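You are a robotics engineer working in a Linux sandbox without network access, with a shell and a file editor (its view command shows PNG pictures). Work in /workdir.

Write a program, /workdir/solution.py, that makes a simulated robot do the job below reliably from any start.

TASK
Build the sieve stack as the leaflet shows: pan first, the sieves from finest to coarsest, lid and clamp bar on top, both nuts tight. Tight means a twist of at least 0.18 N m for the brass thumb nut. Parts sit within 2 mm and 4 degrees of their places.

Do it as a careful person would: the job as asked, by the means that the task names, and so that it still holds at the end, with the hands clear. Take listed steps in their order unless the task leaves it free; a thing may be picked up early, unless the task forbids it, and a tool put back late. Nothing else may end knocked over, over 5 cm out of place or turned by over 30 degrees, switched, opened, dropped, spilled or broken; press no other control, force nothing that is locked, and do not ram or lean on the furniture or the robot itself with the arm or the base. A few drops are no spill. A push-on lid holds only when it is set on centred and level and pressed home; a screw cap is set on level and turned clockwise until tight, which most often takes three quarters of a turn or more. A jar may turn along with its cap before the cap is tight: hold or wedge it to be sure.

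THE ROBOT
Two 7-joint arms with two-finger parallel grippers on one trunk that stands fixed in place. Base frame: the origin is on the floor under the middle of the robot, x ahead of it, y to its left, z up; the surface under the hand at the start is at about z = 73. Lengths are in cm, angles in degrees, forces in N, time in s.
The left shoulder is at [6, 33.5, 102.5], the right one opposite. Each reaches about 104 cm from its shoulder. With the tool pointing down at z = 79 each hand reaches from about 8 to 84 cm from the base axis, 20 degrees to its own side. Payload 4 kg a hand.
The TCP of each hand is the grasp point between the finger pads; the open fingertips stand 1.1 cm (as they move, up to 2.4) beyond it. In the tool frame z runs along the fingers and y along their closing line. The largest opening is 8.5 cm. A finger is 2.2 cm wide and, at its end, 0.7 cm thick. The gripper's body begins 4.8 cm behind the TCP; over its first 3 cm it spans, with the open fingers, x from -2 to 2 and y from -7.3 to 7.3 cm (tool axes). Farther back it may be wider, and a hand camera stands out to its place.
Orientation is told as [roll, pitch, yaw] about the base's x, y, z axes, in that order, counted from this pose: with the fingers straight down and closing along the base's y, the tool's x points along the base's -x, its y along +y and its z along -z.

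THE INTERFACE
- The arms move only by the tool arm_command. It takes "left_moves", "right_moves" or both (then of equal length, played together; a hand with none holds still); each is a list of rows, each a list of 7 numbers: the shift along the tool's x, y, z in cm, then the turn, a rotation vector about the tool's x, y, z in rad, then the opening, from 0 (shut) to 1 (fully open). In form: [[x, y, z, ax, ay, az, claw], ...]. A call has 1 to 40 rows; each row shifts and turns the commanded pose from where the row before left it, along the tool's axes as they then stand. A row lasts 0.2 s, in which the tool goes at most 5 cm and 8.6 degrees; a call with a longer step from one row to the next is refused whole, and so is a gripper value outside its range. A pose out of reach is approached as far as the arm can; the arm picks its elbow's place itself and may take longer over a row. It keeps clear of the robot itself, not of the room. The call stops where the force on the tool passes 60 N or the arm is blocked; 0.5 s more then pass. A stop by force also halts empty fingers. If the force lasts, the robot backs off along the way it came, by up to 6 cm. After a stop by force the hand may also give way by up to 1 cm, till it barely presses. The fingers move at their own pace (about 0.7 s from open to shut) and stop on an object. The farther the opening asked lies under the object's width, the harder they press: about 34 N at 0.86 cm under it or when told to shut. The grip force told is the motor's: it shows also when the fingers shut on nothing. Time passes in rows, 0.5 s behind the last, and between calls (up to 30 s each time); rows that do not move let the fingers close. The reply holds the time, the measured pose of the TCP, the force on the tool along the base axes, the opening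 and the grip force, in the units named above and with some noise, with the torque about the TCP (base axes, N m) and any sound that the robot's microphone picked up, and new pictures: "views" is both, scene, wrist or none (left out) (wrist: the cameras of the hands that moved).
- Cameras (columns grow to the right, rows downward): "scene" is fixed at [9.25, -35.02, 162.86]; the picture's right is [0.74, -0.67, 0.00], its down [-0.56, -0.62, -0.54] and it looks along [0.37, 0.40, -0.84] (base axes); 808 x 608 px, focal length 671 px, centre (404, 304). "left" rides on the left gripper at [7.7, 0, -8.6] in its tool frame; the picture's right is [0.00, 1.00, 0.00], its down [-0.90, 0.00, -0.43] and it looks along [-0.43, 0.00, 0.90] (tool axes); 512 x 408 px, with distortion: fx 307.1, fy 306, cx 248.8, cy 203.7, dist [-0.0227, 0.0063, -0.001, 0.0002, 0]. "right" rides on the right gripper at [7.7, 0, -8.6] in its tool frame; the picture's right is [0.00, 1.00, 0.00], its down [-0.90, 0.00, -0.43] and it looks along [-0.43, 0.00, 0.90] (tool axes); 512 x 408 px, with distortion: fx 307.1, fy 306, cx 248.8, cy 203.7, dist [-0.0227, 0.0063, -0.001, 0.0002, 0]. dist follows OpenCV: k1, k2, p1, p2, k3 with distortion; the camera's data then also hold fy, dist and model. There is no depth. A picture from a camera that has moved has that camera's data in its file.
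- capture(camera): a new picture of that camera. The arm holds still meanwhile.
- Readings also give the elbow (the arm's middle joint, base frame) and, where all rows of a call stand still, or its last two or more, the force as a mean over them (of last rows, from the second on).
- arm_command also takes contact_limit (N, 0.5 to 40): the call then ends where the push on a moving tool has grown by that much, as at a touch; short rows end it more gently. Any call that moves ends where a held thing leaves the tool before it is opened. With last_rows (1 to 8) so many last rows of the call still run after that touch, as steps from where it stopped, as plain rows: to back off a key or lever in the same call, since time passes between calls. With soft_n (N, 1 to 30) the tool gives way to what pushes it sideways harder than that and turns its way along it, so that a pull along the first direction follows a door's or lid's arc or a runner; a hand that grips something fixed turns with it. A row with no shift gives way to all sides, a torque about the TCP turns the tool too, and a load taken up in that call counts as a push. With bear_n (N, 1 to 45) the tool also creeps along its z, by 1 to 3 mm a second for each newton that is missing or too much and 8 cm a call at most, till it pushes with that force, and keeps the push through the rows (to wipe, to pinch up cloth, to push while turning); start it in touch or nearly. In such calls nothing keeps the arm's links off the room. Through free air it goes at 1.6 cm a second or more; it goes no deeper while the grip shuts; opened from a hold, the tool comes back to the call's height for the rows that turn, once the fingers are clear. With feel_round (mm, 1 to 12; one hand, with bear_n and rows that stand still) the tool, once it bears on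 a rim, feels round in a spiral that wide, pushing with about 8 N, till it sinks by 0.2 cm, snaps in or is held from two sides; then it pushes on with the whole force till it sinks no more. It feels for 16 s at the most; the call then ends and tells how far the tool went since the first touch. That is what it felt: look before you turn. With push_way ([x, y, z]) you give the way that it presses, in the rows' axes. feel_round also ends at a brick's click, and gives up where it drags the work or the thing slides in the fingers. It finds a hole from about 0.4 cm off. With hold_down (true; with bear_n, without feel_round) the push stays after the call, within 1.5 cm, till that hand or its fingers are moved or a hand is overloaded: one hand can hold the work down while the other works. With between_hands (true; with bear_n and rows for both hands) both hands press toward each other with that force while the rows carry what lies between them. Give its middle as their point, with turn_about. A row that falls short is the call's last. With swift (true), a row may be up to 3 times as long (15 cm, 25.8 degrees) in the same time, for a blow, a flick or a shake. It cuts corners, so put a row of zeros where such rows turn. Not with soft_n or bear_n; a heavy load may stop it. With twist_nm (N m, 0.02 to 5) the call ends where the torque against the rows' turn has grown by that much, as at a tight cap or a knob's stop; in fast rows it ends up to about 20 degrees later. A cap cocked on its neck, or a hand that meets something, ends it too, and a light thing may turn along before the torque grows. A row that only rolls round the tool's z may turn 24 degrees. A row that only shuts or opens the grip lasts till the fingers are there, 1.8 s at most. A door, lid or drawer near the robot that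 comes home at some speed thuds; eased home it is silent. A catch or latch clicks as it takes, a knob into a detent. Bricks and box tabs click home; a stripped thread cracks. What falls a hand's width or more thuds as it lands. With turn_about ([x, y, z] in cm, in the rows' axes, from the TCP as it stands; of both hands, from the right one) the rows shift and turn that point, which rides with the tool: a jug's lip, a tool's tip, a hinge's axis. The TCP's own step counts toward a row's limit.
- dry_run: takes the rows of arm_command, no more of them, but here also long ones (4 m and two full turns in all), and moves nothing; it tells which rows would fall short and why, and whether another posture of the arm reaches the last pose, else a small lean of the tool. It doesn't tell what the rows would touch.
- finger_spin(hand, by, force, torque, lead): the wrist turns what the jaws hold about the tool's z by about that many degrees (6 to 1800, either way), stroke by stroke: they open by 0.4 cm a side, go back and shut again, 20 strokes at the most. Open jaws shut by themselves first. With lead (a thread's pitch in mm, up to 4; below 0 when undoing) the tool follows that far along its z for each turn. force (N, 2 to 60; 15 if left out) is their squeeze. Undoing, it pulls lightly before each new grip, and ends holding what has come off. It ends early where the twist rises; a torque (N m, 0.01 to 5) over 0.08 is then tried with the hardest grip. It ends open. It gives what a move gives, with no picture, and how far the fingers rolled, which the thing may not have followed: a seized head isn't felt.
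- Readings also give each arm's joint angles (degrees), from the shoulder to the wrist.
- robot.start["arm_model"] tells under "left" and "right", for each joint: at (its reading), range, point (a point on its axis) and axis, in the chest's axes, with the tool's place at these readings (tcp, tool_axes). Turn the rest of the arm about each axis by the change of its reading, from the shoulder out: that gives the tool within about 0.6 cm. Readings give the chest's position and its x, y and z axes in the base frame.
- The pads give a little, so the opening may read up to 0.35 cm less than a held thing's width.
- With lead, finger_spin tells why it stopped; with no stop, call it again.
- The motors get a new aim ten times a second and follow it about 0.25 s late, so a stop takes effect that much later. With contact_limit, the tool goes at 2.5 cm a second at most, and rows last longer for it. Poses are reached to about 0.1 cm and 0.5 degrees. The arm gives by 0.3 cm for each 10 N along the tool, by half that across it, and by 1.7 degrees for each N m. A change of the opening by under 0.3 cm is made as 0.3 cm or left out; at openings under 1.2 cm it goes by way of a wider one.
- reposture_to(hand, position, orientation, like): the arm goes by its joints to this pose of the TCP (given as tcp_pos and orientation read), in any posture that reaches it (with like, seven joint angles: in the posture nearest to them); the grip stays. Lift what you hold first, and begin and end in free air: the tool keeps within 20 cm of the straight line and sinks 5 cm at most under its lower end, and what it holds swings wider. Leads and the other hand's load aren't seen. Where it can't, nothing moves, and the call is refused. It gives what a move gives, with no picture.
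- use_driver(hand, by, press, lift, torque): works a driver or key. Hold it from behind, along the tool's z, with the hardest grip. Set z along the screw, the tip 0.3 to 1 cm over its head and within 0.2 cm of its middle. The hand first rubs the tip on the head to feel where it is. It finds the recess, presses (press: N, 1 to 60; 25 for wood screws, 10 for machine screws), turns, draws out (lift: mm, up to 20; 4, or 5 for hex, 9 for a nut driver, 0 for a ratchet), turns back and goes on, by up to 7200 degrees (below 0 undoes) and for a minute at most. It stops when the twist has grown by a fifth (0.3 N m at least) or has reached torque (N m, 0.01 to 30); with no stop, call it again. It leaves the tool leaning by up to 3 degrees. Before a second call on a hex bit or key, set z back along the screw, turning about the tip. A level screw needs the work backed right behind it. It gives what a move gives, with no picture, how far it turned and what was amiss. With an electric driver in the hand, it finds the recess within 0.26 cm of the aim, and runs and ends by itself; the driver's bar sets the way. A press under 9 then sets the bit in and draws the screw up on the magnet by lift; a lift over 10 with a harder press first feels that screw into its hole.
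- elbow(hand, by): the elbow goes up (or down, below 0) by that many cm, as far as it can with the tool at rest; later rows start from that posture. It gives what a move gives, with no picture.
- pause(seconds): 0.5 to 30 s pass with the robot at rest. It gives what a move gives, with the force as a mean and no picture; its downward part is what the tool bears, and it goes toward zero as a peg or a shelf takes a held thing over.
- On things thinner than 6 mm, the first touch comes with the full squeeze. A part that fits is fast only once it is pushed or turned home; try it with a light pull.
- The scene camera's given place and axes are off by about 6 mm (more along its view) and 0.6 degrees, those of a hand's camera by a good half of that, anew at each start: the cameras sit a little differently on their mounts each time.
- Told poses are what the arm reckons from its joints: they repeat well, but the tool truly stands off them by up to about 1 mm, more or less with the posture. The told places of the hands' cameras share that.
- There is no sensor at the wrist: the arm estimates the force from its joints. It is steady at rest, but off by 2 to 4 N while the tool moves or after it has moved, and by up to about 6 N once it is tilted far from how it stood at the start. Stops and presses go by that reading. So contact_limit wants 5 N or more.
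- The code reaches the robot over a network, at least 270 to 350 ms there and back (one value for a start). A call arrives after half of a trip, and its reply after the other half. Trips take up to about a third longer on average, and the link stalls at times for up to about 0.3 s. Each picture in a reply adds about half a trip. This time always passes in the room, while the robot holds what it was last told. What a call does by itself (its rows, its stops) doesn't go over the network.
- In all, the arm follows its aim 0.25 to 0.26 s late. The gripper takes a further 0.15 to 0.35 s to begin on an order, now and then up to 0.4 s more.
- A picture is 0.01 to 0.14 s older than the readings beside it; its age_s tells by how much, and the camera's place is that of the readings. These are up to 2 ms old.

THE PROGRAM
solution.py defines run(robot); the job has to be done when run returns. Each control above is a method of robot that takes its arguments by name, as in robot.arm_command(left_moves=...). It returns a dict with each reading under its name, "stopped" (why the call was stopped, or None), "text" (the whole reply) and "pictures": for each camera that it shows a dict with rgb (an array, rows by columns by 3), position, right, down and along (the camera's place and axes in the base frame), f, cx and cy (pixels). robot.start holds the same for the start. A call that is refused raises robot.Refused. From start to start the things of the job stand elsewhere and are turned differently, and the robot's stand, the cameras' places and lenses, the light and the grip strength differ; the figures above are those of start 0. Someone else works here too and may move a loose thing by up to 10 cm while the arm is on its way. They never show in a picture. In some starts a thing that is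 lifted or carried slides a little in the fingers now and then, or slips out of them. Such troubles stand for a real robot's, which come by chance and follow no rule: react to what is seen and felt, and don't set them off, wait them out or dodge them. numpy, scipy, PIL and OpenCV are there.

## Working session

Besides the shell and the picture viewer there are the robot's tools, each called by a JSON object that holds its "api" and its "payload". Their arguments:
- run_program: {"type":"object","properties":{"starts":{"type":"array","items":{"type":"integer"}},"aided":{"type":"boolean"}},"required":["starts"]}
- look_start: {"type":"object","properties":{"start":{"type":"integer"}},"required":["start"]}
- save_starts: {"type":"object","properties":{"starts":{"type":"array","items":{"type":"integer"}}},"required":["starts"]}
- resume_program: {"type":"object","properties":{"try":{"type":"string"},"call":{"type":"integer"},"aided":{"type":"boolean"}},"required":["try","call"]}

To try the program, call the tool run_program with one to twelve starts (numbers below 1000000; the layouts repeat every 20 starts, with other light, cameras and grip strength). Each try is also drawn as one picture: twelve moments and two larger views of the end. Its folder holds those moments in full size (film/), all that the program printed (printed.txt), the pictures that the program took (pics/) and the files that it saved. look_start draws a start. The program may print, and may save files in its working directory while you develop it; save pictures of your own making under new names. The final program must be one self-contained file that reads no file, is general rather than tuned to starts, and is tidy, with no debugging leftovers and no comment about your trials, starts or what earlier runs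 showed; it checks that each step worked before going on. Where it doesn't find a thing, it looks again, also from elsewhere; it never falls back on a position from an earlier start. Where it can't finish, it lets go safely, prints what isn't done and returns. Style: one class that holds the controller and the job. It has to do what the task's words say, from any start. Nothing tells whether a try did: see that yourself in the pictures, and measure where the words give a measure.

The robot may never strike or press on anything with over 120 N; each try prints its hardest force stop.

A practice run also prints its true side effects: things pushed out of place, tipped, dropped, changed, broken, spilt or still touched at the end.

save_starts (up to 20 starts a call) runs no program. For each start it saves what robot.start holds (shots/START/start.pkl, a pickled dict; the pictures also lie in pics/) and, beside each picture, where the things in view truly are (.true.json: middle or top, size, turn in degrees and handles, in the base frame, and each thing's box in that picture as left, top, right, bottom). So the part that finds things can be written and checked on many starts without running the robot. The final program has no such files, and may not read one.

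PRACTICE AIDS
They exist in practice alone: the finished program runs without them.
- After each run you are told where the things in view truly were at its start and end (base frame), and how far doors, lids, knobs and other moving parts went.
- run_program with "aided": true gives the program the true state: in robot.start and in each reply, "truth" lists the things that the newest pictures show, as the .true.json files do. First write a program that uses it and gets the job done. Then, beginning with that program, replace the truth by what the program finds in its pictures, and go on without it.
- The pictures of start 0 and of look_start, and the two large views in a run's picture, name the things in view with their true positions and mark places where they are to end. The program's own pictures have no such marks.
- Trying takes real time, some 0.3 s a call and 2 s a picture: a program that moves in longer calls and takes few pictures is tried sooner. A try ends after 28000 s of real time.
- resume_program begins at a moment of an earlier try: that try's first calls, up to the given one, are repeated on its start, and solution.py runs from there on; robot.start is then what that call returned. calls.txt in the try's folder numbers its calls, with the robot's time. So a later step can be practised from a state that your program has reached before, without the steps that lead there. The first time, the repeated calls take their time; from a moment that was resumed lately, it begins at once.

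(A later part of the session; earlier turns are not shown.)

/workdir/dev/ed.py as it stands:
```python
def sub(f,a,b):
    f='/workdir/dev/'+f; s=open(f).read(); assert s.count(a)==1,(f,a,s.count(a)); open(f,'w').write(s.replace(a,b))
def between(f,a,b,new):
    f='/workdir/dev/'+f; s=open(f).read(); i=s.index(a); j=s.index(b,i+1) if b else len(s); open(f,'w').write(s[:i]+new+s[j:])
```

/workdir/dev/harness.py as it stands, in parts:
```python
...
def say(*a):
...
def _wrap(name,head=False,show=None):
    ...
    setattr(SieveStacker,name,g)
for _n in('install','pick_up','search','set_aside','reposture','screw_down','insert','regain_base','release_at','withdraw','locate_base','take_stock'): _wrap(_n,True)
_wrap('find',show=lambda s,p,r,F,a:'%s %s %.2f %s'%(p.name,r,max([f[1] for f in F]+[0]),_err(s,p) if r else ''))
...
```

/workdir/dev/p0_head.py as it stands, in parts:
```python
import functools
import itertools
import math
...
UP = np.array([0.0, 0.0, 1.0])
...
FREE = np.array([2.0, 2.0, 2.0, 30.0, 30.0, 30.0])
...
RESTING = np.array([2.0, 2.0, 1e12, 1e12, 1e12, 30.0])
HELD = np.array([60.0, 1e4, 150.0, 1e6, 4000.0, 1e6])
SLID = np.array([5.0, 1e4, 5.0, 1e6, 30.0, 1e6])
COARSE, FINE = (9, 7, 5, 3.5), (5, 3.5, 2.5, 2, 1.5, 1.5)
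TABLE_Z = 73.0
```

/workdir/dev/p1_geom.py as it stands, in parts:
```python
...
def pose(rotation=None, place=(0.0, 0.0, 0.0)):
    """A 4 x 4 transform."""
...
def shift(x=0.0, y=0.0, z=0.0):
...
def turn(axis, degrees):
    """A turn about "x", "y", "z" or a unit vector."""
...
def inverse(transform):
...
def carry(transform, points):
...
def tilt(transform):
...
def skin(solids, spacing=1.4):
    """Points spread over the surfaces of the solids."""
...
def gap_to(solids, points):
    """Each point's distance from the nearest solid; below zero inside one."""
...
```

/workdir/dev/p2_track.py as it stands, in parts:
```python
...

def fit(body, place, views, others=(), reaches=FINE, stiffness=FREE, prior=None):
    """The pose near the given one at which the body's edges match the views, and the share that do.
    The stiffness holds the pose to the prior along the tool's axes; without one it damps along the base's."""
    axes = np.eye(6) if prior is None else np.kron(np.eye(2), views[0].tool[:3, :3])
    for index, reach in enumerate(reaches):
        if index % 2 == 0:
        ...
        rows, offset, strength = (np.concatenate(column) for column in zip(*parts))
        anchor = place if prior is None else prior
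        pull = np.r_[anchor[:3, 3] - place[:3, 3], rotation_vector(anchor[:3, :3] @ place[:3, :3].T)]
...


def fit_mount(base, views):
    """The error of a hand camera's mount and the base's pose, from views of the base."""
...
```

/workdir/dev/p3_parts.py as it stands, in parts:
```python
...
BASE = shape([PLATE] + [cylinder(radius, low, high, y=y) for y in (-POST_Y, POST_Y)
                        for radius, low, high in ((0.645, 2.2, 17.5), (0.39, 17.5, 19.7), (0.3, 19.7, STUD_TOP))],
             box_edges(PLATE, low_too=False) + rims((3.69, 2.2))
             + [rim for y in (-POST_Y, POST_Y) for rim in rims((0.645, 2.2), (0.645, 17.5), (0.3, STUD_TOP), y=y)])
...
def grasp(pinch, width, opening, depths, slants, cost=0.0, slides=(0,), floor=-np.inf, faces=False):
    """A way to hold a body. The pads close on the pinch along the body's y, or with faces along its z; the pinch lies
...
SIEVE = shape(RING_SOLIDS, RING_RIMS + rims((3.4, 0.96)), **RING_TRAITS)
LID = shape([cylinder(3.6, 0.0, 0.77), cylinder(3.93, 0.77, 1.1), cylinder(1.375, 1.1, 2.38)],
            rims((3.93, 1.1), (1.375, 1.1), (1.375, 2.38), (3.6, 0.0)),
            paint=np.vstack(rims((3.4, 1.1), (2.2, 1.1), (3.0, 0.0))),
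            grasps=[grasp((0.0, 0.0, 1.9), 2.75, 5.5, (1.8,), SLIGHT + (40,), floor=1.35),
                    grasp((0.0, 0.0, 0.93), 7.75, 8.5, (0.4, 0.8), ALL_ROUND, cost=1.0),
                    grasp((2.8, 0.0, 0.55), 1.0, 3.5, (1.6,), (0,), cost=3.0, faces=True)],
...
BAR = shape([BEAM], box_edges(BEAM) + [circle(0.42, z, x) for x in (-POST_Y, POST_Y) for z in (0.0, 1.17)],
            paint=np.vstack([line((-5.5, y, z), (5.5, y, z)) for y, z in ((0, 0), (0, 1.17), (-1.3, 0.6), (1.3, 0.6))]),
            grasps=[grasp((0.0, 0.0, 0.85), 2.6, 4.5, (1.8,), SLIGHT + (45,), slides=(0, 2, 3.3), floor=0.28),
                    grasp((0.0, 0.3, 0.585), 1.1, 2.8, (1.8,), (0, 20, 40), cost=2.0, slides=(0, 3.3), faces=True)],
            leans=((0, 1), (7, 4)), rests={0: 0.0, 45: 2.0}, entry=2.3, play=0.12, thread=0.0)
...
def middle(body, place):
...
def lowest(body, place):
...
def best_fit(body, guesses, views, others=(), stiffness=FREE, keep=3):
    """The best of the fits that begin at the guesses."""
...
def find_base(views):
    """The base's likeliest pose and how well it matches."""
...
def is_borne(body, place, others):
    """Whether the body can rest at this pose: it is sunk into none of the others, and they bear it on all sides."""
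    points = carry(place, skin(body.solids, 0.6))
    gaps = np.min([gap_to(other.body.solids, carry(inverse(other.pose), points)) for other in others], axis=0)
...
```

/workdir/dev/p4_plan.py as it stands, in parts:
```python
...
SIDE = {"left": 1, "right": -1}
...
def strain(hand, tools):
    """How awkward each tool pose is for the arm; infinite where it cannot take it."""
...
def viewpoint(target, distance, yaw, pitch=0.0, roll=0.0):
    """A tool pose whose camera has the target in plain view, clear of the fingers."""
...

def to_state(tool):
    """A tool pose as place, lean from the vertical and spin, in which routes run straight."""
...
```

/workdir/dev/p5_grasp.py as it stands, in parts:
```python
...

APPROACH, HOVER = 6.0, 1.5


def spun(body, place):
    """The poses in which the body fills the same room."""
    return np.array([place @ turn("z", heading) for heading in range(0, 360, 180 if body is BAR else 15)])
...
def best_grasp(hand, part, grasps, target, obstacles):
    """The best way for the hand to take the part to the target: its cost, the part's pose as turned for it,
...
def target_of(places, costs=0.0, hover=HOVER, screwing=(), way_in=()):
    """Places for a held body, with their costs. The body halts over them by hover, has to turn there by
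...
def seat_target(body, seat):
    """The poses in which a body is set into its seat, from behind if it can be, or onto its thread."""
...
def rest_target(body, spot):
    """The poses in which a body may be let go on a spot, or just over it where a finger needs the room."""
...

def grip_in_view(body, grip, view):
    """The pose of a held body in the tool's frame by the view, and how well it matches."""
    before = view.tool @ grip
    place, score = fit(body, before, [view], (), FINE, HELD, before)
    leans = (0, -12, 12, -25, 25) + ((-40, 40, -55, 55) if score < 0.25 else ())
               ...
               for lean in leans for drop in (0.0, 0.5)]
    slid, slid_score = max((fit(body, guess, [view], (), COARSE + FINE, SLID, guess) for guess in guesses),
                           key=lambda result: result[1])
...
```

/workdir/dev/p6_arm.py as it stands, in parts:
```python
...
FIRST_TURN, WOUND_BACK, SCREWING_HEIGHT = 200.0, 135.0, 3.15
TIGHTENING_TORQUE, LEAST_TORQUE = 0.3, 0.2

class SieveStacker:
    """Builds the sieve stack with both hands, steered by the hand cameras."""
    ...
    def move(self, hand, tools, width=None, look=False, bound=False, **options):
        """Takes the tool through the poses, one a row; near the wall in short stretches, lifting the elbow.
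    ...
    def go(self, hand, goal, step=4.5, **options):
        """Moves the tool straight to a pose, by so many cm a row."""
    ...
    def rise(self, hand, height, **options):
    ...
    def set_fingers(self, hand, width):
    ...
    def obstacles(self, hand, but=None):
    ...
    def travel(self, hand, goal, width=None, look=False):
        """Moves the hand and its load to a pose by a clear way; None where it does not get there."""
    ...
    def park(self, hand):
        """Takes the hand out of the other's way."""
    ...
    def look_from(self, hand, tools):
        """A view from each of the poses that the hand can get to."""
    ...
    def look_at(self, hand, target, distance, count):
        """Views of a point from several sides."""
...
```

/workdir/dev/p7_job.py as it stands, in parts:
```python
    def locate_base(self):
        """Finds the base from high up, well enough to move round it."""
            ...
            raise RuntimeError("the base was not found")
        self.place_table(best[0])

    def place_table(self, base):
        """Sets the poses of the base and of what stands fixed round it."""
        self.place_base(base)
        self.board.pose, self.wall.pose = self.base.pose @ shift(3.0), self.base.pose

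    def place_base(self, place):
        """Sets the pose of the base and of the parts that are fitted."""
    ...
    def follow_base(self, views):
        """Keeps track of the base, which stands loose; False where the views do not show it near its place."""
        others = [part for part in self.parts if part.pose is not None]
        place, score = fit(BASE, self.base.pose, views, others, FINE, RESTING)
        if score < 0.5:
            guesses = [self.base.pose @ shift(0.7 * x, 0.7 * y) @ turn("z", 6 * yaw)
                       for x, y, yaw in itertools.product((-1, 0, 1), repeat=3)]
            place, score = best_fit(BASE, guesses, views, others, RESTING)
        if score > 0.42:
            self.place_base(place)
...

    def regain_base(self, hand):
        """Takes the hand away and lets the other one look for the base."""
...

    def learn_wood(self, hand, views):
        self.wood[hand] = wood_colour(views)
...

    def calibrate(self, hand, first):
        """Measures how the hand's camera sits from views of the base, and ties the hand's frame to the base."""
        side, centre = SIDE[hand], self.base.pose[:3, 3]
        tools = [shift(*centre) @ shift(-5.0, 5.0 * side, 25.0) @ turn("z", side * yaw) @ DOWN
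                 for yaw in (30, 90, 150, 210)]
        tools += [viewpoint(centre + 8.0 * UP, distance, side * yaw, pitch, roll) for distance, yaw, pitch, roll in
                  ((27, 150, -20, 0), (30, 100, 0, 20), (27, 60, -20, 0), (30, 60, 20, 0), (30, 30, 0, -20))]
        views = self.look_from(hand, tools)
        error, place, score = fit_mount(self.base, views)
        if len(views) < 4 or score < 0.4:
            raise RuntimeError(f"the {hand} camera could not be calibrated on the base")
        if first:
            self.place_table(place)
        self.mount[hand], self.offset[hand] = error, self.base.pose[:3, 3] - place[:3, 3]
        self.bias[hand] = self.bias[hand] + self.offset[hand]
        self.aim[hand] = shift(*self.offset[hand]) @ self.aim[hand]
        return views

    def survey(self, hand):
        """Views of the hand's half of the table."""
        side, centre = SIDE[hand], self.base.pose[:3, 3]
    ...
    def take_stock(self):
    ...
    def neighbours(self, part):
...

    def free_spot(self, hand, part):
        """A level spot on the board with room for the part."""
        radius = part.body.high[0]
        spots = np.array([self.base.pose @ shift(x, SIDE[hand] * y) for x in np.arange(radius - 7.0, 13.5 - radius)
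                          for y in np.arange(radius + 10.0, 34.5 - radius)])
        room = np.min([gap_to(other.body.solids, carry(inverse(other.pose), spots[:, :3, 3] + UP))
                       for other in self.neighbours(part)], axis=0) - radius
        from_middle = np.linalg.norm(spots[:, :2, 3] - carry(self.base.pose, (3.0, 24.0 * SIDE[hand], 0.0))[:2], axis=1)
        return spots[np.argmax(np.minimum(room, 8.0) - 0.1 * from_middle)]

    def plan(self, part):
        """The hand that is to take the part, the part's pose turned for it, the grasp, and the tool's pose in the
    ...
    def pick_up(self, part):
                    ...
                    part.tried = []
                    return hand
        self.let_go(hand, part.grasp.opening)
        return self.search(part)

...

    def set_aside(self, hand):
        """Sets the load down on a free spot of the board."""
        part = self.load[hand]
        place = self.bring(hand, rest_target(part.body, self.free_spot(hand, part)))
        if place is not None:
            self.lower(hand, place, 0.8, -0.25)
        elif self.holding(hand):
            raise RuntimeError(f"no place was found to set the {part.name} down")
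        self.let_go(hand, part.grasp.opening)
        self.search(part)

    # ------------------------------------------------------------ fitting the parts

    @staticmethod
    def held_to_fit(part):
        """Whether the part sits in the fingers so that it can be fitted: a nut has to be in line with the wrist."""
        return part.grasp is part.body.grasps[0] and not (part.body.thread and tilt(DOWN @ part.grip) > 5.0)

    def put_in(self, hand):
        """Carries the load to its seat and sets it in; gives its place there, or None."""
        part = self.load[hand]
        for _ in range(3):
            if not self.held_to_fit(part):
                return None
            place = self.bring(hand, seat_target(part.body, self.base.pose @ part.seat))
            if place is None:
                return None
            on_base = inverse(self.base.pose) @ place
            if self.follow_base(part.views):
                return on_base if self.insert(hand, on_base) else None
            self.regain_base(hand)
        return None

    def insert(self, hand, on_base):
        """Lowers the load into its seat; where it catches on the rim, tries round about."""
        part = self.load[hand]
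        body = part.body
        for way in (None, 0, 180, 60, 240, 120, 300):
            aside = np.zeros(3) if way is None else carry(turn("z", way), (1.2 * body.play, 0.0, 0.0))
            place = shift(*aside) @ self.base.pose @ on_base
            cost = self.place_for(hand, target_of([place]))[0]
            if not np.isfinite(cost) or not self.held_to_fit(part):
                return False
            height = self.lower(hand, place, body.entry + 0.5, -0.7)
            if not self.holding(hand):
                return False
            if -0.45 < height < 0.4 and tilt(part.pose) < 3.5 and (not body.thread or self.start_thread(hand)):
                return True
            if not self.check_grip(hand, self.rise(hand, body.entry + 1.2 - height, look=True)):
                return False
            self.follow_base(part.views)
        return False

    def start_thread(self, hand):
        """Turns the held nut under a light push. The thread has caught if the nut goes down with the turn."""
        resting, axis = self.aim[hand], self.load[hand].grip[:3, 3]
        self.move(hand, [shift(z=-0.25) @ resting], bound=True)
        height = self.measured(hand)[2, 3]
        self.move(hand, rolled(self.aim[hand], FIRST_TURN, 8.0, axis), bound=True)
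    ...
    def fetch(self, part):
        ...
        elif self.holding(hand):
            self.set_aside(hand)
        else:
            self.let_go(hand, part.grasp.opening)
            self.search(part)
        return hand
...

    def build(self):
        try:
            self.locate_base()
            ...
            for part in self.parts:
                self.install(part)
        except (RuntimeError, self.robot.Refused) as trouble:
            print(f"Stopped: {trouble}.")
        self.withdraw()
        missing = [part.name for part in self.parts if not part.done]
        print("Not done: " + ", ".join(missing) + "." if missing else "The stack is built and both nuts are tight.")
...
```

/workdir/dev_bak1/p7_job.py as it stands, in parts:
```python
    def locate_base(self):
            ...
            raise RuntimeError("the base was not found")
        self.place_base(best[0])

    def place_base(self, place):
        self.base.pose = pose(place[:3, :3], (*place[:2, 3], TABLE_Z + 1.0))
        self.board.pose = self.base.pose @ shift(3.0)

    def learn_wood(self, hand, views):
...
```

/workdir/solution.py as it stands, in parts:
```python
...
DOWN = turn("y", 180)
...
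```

View /workdir/view/a.png

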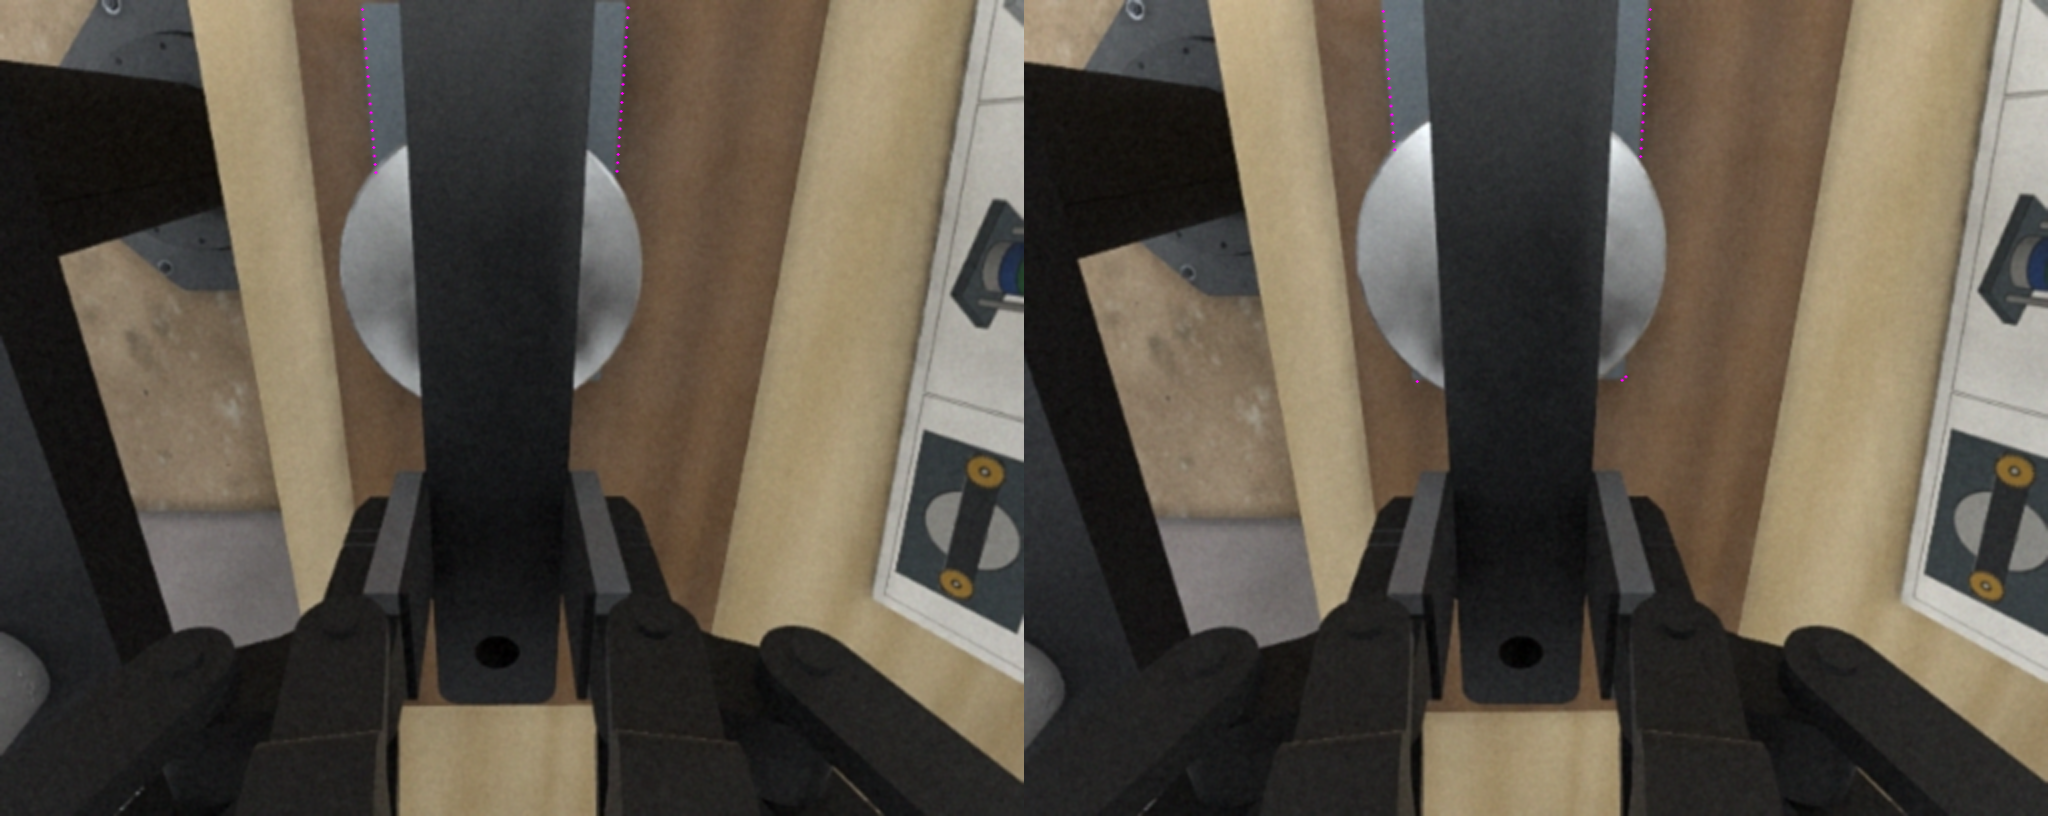

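```bash
cd /workdir && python3 - <<'EOF'
import sys; sys.path.insert(0,'dev')
from ed import *
sub('p2_track.py','''def fit(body, place, views, others=(), reaches=FINE, stiffness=FREE, prior=None):
    """The pose near the given one at which the body's edges match the views, and the share that do.
    The stiffness holds the pose to the prior along the tool's axes; without one it damps along the base's."""
    axes = np.eye(6) if prior is None else np.kron(np.eye(2), views[0].tool[:3, :3])
''','''def fit(body, place, views, others=(), reaches=FINE, stiffness=FREE, held_in=None):
    """The pose near the given one at which the body's edges match the views, and the share that do.
    The stiffness damps each step; along the axes of the frame held_in it also holds the pose to the given one."""
    axes, given = np.eye(6) if held_in is None else np.kron(np.eye(2), held_in[:3, :3]), place
''')
sub('p2_track.py','anchor = place if prior is None else prior','anchor = place if held_in is None else given')
sub('p5_grasp.py','fit(body, before, [view], (), FINE, HELD, before)','fit(body, before, [view], (), FINE, HELD, view.tool)')
sub('p5_grasp.py','COARSE + FINE, SLID, guess)','COARSE + FINE, SLID, view.tool)')
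sub('p0_head.py','HELD = np','STANDING = np.array([200.0, 200.0, 1e12, 1e12, 1e12, 5000.0])\nHELD = np')
sub('p7_job.py','''        place, score = fit(BASE, self.base.pose, views, others, FINE, RESTING)
        if score < 0.5:
            guesses = [self.base.pose @ shift(0.7 * x, 0.7 * y) @ turn("z", 6 * yaw)
                       for x, y, yaw in itertools.product((-1, 0, 1), repeat=3)]
            place, score = best_fit(BASE, guesses, views, others, RESTING)
''','''        place, score = fit(BASE, self.base.pose, views, others, FINE, STANDING, np.eye(4))
        if score < 0.5:
            guesses = [self.base.pose @ shift(0.7 * x, 0.7 * y) @ turn("z", 6 * yaw)
                       for x, y, yaw in itertools.product((-1, 0, 1), repeat=3)]
            moved, moved_score = best_fit(BASE, guesses, views, others, RESTING)
            place, score = (moved, moved_score) if moved_score > score + 0.08 else (place, score)
''')
sub('p3_parts.py','points = carry(place, skin(body.solids, 0.6))','points = carry(place, np.vstack([skin(body.solids, 0.6), body.edges[:, :3]]))')
between('p7_job.py','    def put_in(','    def start_thread(','''    def put_in(self, hand):
        """Carries the load to its seat and sets it in; gives its place there, or None."""
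        part = self.load[hand]
        for last_try in (False, True):
            place = self.bring(hand, seat_target(part.body, self.base.pose @ part.seat)) if held_to_fit(part) else None
            if place is None:
                return None
            on_base = inverse(self.base.pose) @ place
            if (self.follow_base(part.views) or last_try) and self.insert(hand, on_base):
                return on_base
            if last_try or not self.holding(hand) or not held_to_fit(part):
                return None
            self.regain_base(hand)

    def insert(self, hand, on_base):
        """Lowers the load into its seat; where it catches on the rim, tries round about."""
        part = self.load[hand]
        body = part.body
        for aside in body.play * ROUND_ABOUT:
            place = self.base.pose @ on_base
            if not np.isfinite(self.place_for(hand, target_of([place]))[0]) or not held_to_fit(part):
                return False
            height = self.lower(hand, shift(*aside) @ place, body.entry + 0.5, -0.7)
            if not self.holding(hand):
                return False
            if -0.45 < height < 0.4 and tilt(part.pose) < 3.5 and (not body.thread or self.start_thread(hand)):
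                if body in (SIEVE, LID) and aside.any():
                    self.draw(hand, -aside)
                return True
            if not self.check_grip(hand, self.rise(hand, body.entry + 1.2 - height, look=True)):
                return False
            self.follow_base(part.views)
        return False

    def draw(self, hand, way):
        """Draws the held top of the stack aside; first a little farther, as each ring has play in the next."""
        goal = shift(*way) @ self.aim[hand]
        self.move(hand, [shift(*(0.3 * way)) @ goal] * 3 + [goal], bound=True)

''')
between('p7_job.py','    @staticmethod\n    def held_to_fit','    def put_in(','')
sub('p5_grasp.py','def grip_in_view(','''def held_to_fit(part):
    """Whether the part sits in the fingers so that it can be fitted: a nut has to be in line with the wrist."""
    return part.grasp is part.body.grasps[0] and not (part.body.thread and tilt(DOWN @ part.grip) > 5.0)


def grip_in_view(''')
sub('p5_grasp.py','APPROACH, HOVER = 6.0, 1.5\n','''APPROACH, HOVER = 6.0, 1.5
ROUND_ABOUT = np.array([carry(turn("z", way), (side * radius, 0.0, 0.0)) for radius, step, sides in
                        ((0.0, 180, (1,)), (1.2, 60, (1, -1)), (2.4, 45, (1, -1)))
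                        for way in range(0, 180, step) for side in sides])
''')
sub('p7_job.py','''    def build(self):
''','''    def centre_stack(self):
        """Looks whether the stack stands true on the base; if not, takes its top from both sides and draws it there."""
        ring, lid = self.parts[4:6]
        for hand in ("left", "right") * 2:
            self.park(OTHER[hand])
            views = self.look_at(hand, middle(LID, lid.pose), 21.0, 2)
            if not views or not self.follow_base(views):
                continue
            place, score = fit(LID, lid.pose, views, self.neighbours(lid), COARSE + FINE, RESTING)
            aside = (place - lid.pose)[:3, 3]
            if score > 0.35 and np.linalg.norm(aside) < 0.15:
                return
            tools = np.array([shift(*aside) @ ring.pose @ shift(z=ACROSS_HEIGHT) @ turn("z", yaw) @ DOWN
                              for yaw in (-90, 90)])
            tool = tools[strain(hand, tools).argmin()]
            if score > 0.35 and self.travel(hand, tool @ shift(z=-APPROACH), 8.5):
                if self.go(hand, tool, 0.5, contact_limit=10.0)["arrived"]:
                    self.set_fingers(hand, 0.0)
                    self.draw(hand, -aside)
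                self.let_go(hand, 8.5)
        raise RuntimeError("the stack could not be seen to stand true")

    def build(self):
''')
sub('p7_job.py','''                self.install(part)
        except (RuntimeError, self.robot.Refused) as trouble:
''','''                self.install(part)
                if part.body is BAR or part is self.parts[-1]:
                    self.centre_stack()
        except (RuntimeError, np.linalg.LinAlgError, self.robot.Refused) as trouble:
''')
sub('p6_arm.py','TIGHTENING_TORQUE, LEAST','ACROSS_HEIGHT = 3.3\nTIGHTENING_TORQUE, LEAST')
EOF
grep -n "body in\|in (SIEVE" dev/p*.py
```

```text
dev/p5_grasp.py:106:    """The pose of a held body in the tool's frame by the view, and how well it matches."""
dev/p7_job.py:330:                if body in (SIEVE, LID) and aside.any():
```

```bash
cd /workdir && python3 - <<'EOF'
import sys; sys.path.insert(0,'dev')
from ed import *
sub('p7_job.py','if body in (SIEVE, LID) and aside.any():','if aside.any() and (body is SIEVE or body is LID):')
between('p7_job.py','    def regain_base(','    def learn_wood(','''    def seek_base(self, hand):
        """Looks for the base with an empty hand."""
        views = self.look_at(hand, carry(self.base.pose, 8.0 * UP), 32.0, 3)
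        if not self.follow_base(views):
            place, score = find_base(views)
            if score < 0.25:
                raise RuntimeError("the base was not found again")
            self.place_base(place)
            self.follow_base(views)

    def regain_base(self, hand):
        """Takes the hand away and lets the other one look for the base."""
        self.rise(hand, max(TABLE_Z + 29.0 - self.aim[hand][2, 3], 0.0))
        self.park(hand)
        self.seek_base(OTHER[hand])
        self.park(OTHER[hand])

''')
between('p7_job.py','    def calibrate(','    def survey(','''    def calibrate(self, hand, first):
        """Measures how the hand's camera sits from views of the base, and ties the hand's frame to the base."""
        for _ in range(3):
            views = self.look_from(hand, calibration_poses(hand, self.base.pose[:3, 3]))
            error, place, score = fit_mount(self.base, views)
            if len(views) >= 4 and score > 0.4:
                break
            self.seek_base(hand)
        else:
            raise RuntimeError(f"the {hand} camera could not be calibrated on the base")
        if first:
            self.place_base(place)
            if np.linalg.norm((self.base.pose - self.wall.pose)[:3, 3]) < 2.0:
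                self.place_table()
        self.mount[hand], self.offset[hand] = error, self.base.pose[:3, 3] - place[:3, 3]
        self.bias[hand] = self.bias[hand] + self.offset[hand]
        self.aim[hand] = shift(*self.offset[hand]) @ self.aim[hand]
        return views

''')
sub('p7_job.py','''        self.place_table(best[0])

    def place_table(self, base):
        """Sets the poses of the base and of what stands fixed round it."""
        self.place_base(base)
''','''        self.place_base(best[0])
        self.place_table()

    def place_table(self):
        """Sets the poses of what stands fixed round the base."""
''')
sub('p4_plan.py','def to_state(','''def calibration_poses(hand, centre):
    """Tool poses that show a point from all sides and with the camera turned all ways."""
    side = SIDE[hand]
    over = shift(*centre) @ shift(-5.0, 5.0 * side, 25.0)
    slanted = (27, 150, -20, 0), (30, 100, 0, 20), (27, 60, -20, 0), (30, 60, 20, 0), (30, 30, 0, -20)
    return ([over @ turn("z", side * yaw) @ DOWN for yaw in (30, 90, 150, 210)]
            + [viewpoint(centre + 8.0 * UP, distance, side * yaw, *leans) for distance, yaw, *leans in slanted])


def to_state(''')
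between('p7_job.py','    def free_spot(','    def plan(','''    def free_spot(self, hand, part):
        """A level spot on the hand's half of the board with room for the part."""
        radius = part.body.high[0]
        spots = np.array([(x, SIDE[hand] * y, 0.0) for x in np.arange(radius - 10.0, 10.5 - radius)
                          for y in np.arange(radius + 10.0, 34.5 - radius)])
        room = np.min([gap_to(other.body.solids, carry(inverse(other.pose) @ self.board.pose, spots + UP))
                       for other in self.neighbours(part)], axis=0) - radius
        from_middle = np.linalg.norm(spots - (0.0, 24.0 * SIDE[hand], 0.0), axis=1)
        return self.board.pose @ shift(*spots[np.argmax(np.minimum(room, 8.0) - 0.1 * from_middle)])

''')
between('p7_job.py','    def set_aside(','    # ------------------------------------------------------------ fitting the parts','''    def set_aside(self, hand):
        """Sets the load down on a free spot of the board, or where it is if it cannot be brought there."""
        part = self.load[hand]
        place = self.bring(hand, rest_target(part.body, self.free_spot(hand, part))) if self.holding(hand) else None
        if place is not None:
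            self.lower(hand, place, 0.8, -0.25)
        elif self.holding(hand):
            self.go(hand, shift(z=TABLE_Z - lowest(part.body, part.pose)) @ self.aim[hand], 0.4, contact_limit=7.0)
        self.let_go(hand, part.grasp.opening)

''')
between('p7_job.py','''        elif self.holding(hand):
            self.set_aside(hand)''','        return hand\n\n    def install','''        else:
            self.set_aside(hand)
            self.search(part)
''')
sub('p7_job.py','''            if score > 0.35 and np.linalg.norm(aside) < 0.15:
                return
''','''            if score > 0.35 and np.linalg.norm(aside) < 0.15:
                return True
''')
sub('p7_job.py','''        raise RuntimeError("the stack could not be seen to stand true")
''','''        return False
''')
sub('p7_job.py','''"""Looks whether the stack stands true on the base; if not, takes its top from both sides and draws it there."""''','''"""Whether the stack stands true on the base. Where it does not, a hand spans its top and draws it there."""''')
between('p7_job.py','    def build(self):','','''    def build(self):
        """Does the whole job and tells how it went."""
        centred = False
        try:
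            self.locate_base()
            self.take_stock()
            for part in self.parts:
                self.install(part)
                if part.body is BAR:
                    self.centre_stack()
            centred = self.centre_stack()
        except (RuntimeError, np.linalg.LinAlgError, self.robot.Refused) as trouble:
            print(f"Stopped: {trouble}.")
        self.withdraw()
        missing = [f"the {part.name}" for part in self.parts if not part.done] + ["the last check"] * (not centred)
        print("Not done: " + ", ".join(missing) + "." if missing else "The stack is built and both nuts are tight.")

    def withdraw(self):
        """Sets down what a hand still holds and takes both hands clear."""
        for hand in SIDE if self.base.pose is not None else ():
            with contextlib.suppress(self.robot.Refused):
                if self.load[hand]:
                    self.set_aside(hand)
                self.park(hand)
''')
sub('p0_head.py','import functools\n','import contextlib\nimport functools\n')
sub('harness.py',"'locate_base','take_stock'): _wrap(_n,True)","'locate_base','take_stock','seek_base'): _wrap(_n,True)\n_wrap('centre_stack',True,show=lambda s,p,r,F,a:'%s lid %s sc %.2f truth %s'%(r,F[-1][0][:3,3]-s.base.pose[:3,3],F[-1][1],[(t['name'][:6],np.array(t['centre'][:2])-s.robot.base[:2]) for t in s.robot.truth if 'sieve' in t['name'] and 'base' not in t['name'] and 'leaf' not in t['name']]))\n_wrap('draw',show=lambda s,p,r,F,a:'%s'%a[1])")
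EOF
cat > dev/x_shove.py <<'EOF'

# dev only: knock the top of the stack aside before some parts
_rng2=np.random.default_rng(); _inst2=SieveStacker.install
def _in2(s,p):
    i=[q is p for q in s.parts].index(True)
    if (i in (4,5) and _rng2.random()<.5) or i==6:
        top=s.parts[i-1]; hand='left' if _rng2.random()<.5 else 'right'; s.park(OTHER[hand])
        c,pl,g,hold=best_grasp(hand,top,top.body.grasps[:1],target_of(spun(top.body,top.pose)),s.obstacles(hand,top))
        if np.isfinite(c) and s.travel(hand,pl@hold@shift(z=-APPROACH),g.opening):
            s.go(hand,pl@hold,.5,contact_limit=10.); s.set_fingers(hand,0.)
            d=carry(turn('z',_rng2.random()*360),(.07*(i-1)+.03,0,0)); s.move(hand,[shift(*d)@s.aim[hand]]*3,bound=True); s.let_go(hand,g.opening)
            say('SHOVED',top.name,d,[(t['name'][:6],np.array(t['centre'][:2])-s.robot.base[:2]) for t in s.robot.truth if 'sieve' in t['name'] and 'base' not in t['name'] and np.linalg.norm(np.array(t['centre'][:2])-s.robot.base[:2])<1])
    return _inst2(s,p)
SieveStacker.install=_in2
EOF
grep -n "def fetch" -A16 dev/p7_job.py; dev/build.sh dev/harness.py dev/x_shove.py && echo built; (time python3 dev/t15.py) 2>&1 | tail -8
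```

```text
425:    def fetch(self, part):
426-        """One try at bringing the part into its seat. Gives the hand that took it, if any."""
427-        hand = self.pick_up(part)
428-        if hand is None:
429-            return None
430-        on_base = self.put_in(hand)
431-        if on_base is not None:
432-            self.release_at(hand, part, on_base)
433-        else:
434-            self.set_aside(hand)
435-            self.search(part)
436-        return hand
437-
438-    def install(self, part):
439-        """Fits the part, trying again after whatever goes wrong."""
440-        hand = self.nearer_hand((self.base.pose @ part.seat)[:3, 3])
441-        if part.pose is None:
built
16 pan c1 n15 h83 -4,-21 0s | fin c0 n12 h64 9,-0 0s | fin c0 n19 h125 9,0 0s | med c0 n20 h142 9,0 0s | coa c0 n18 h165 9,0 0s | lid c0 n15 h147 12,0 0s | cla c3 n14 h172 12,-0 0s | lef c1 n12 h55 15,27 0s | rig c0 n18 h311 0,-19 0s
17 pan c1 n14 h69 -3,-17 0s | fin c0 n13 h68 9,-0 0s | fin c0 n19 h178 9,0 0s | med c0 n19 h130 12,-0 0s | coa c0 n19 h196 9,0 0s | lid c0 n18 h157 12,0 0s | cla c3 n12 h163 12,-0 0s | lef c0 n16 h224 -0,19 0s | rig c0 n14 h215 0,-19 0s
18 pan c1 n14 h69 -3,-17 0s | fin c1 n26 h264 13,-0 1s | fin c0 n19 h162 9,-0 0s | med c1 n18 h126 9,0 0s | coa c1 n18 h178 9,0 0s | lid c0 n18 h157 12,0 0s | cla c6 n15 h177 12,-0 0s | lef c0 n14 h215 -0,19 0s | rig c2 n8 h37 16,-17 0s
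19 pan c2 n20 h196 -10,-19 0s | fin c0 n13 h68 9,-0 0s | fin c0 n20 h149 9,-0 0s | med c0 n24 h194 12,0 0s | coa c0 n17 h137 9,0 0s | lid c0 n17 h153 12,0 0s | cla c3 n12 h163 12,0 0s | lef c0 n15 h219 -0,19 0s | rig c0 n13 h213 0,-19 0s

real	1m10.147s
user	2m17.395s
sys	0m1.229s
```

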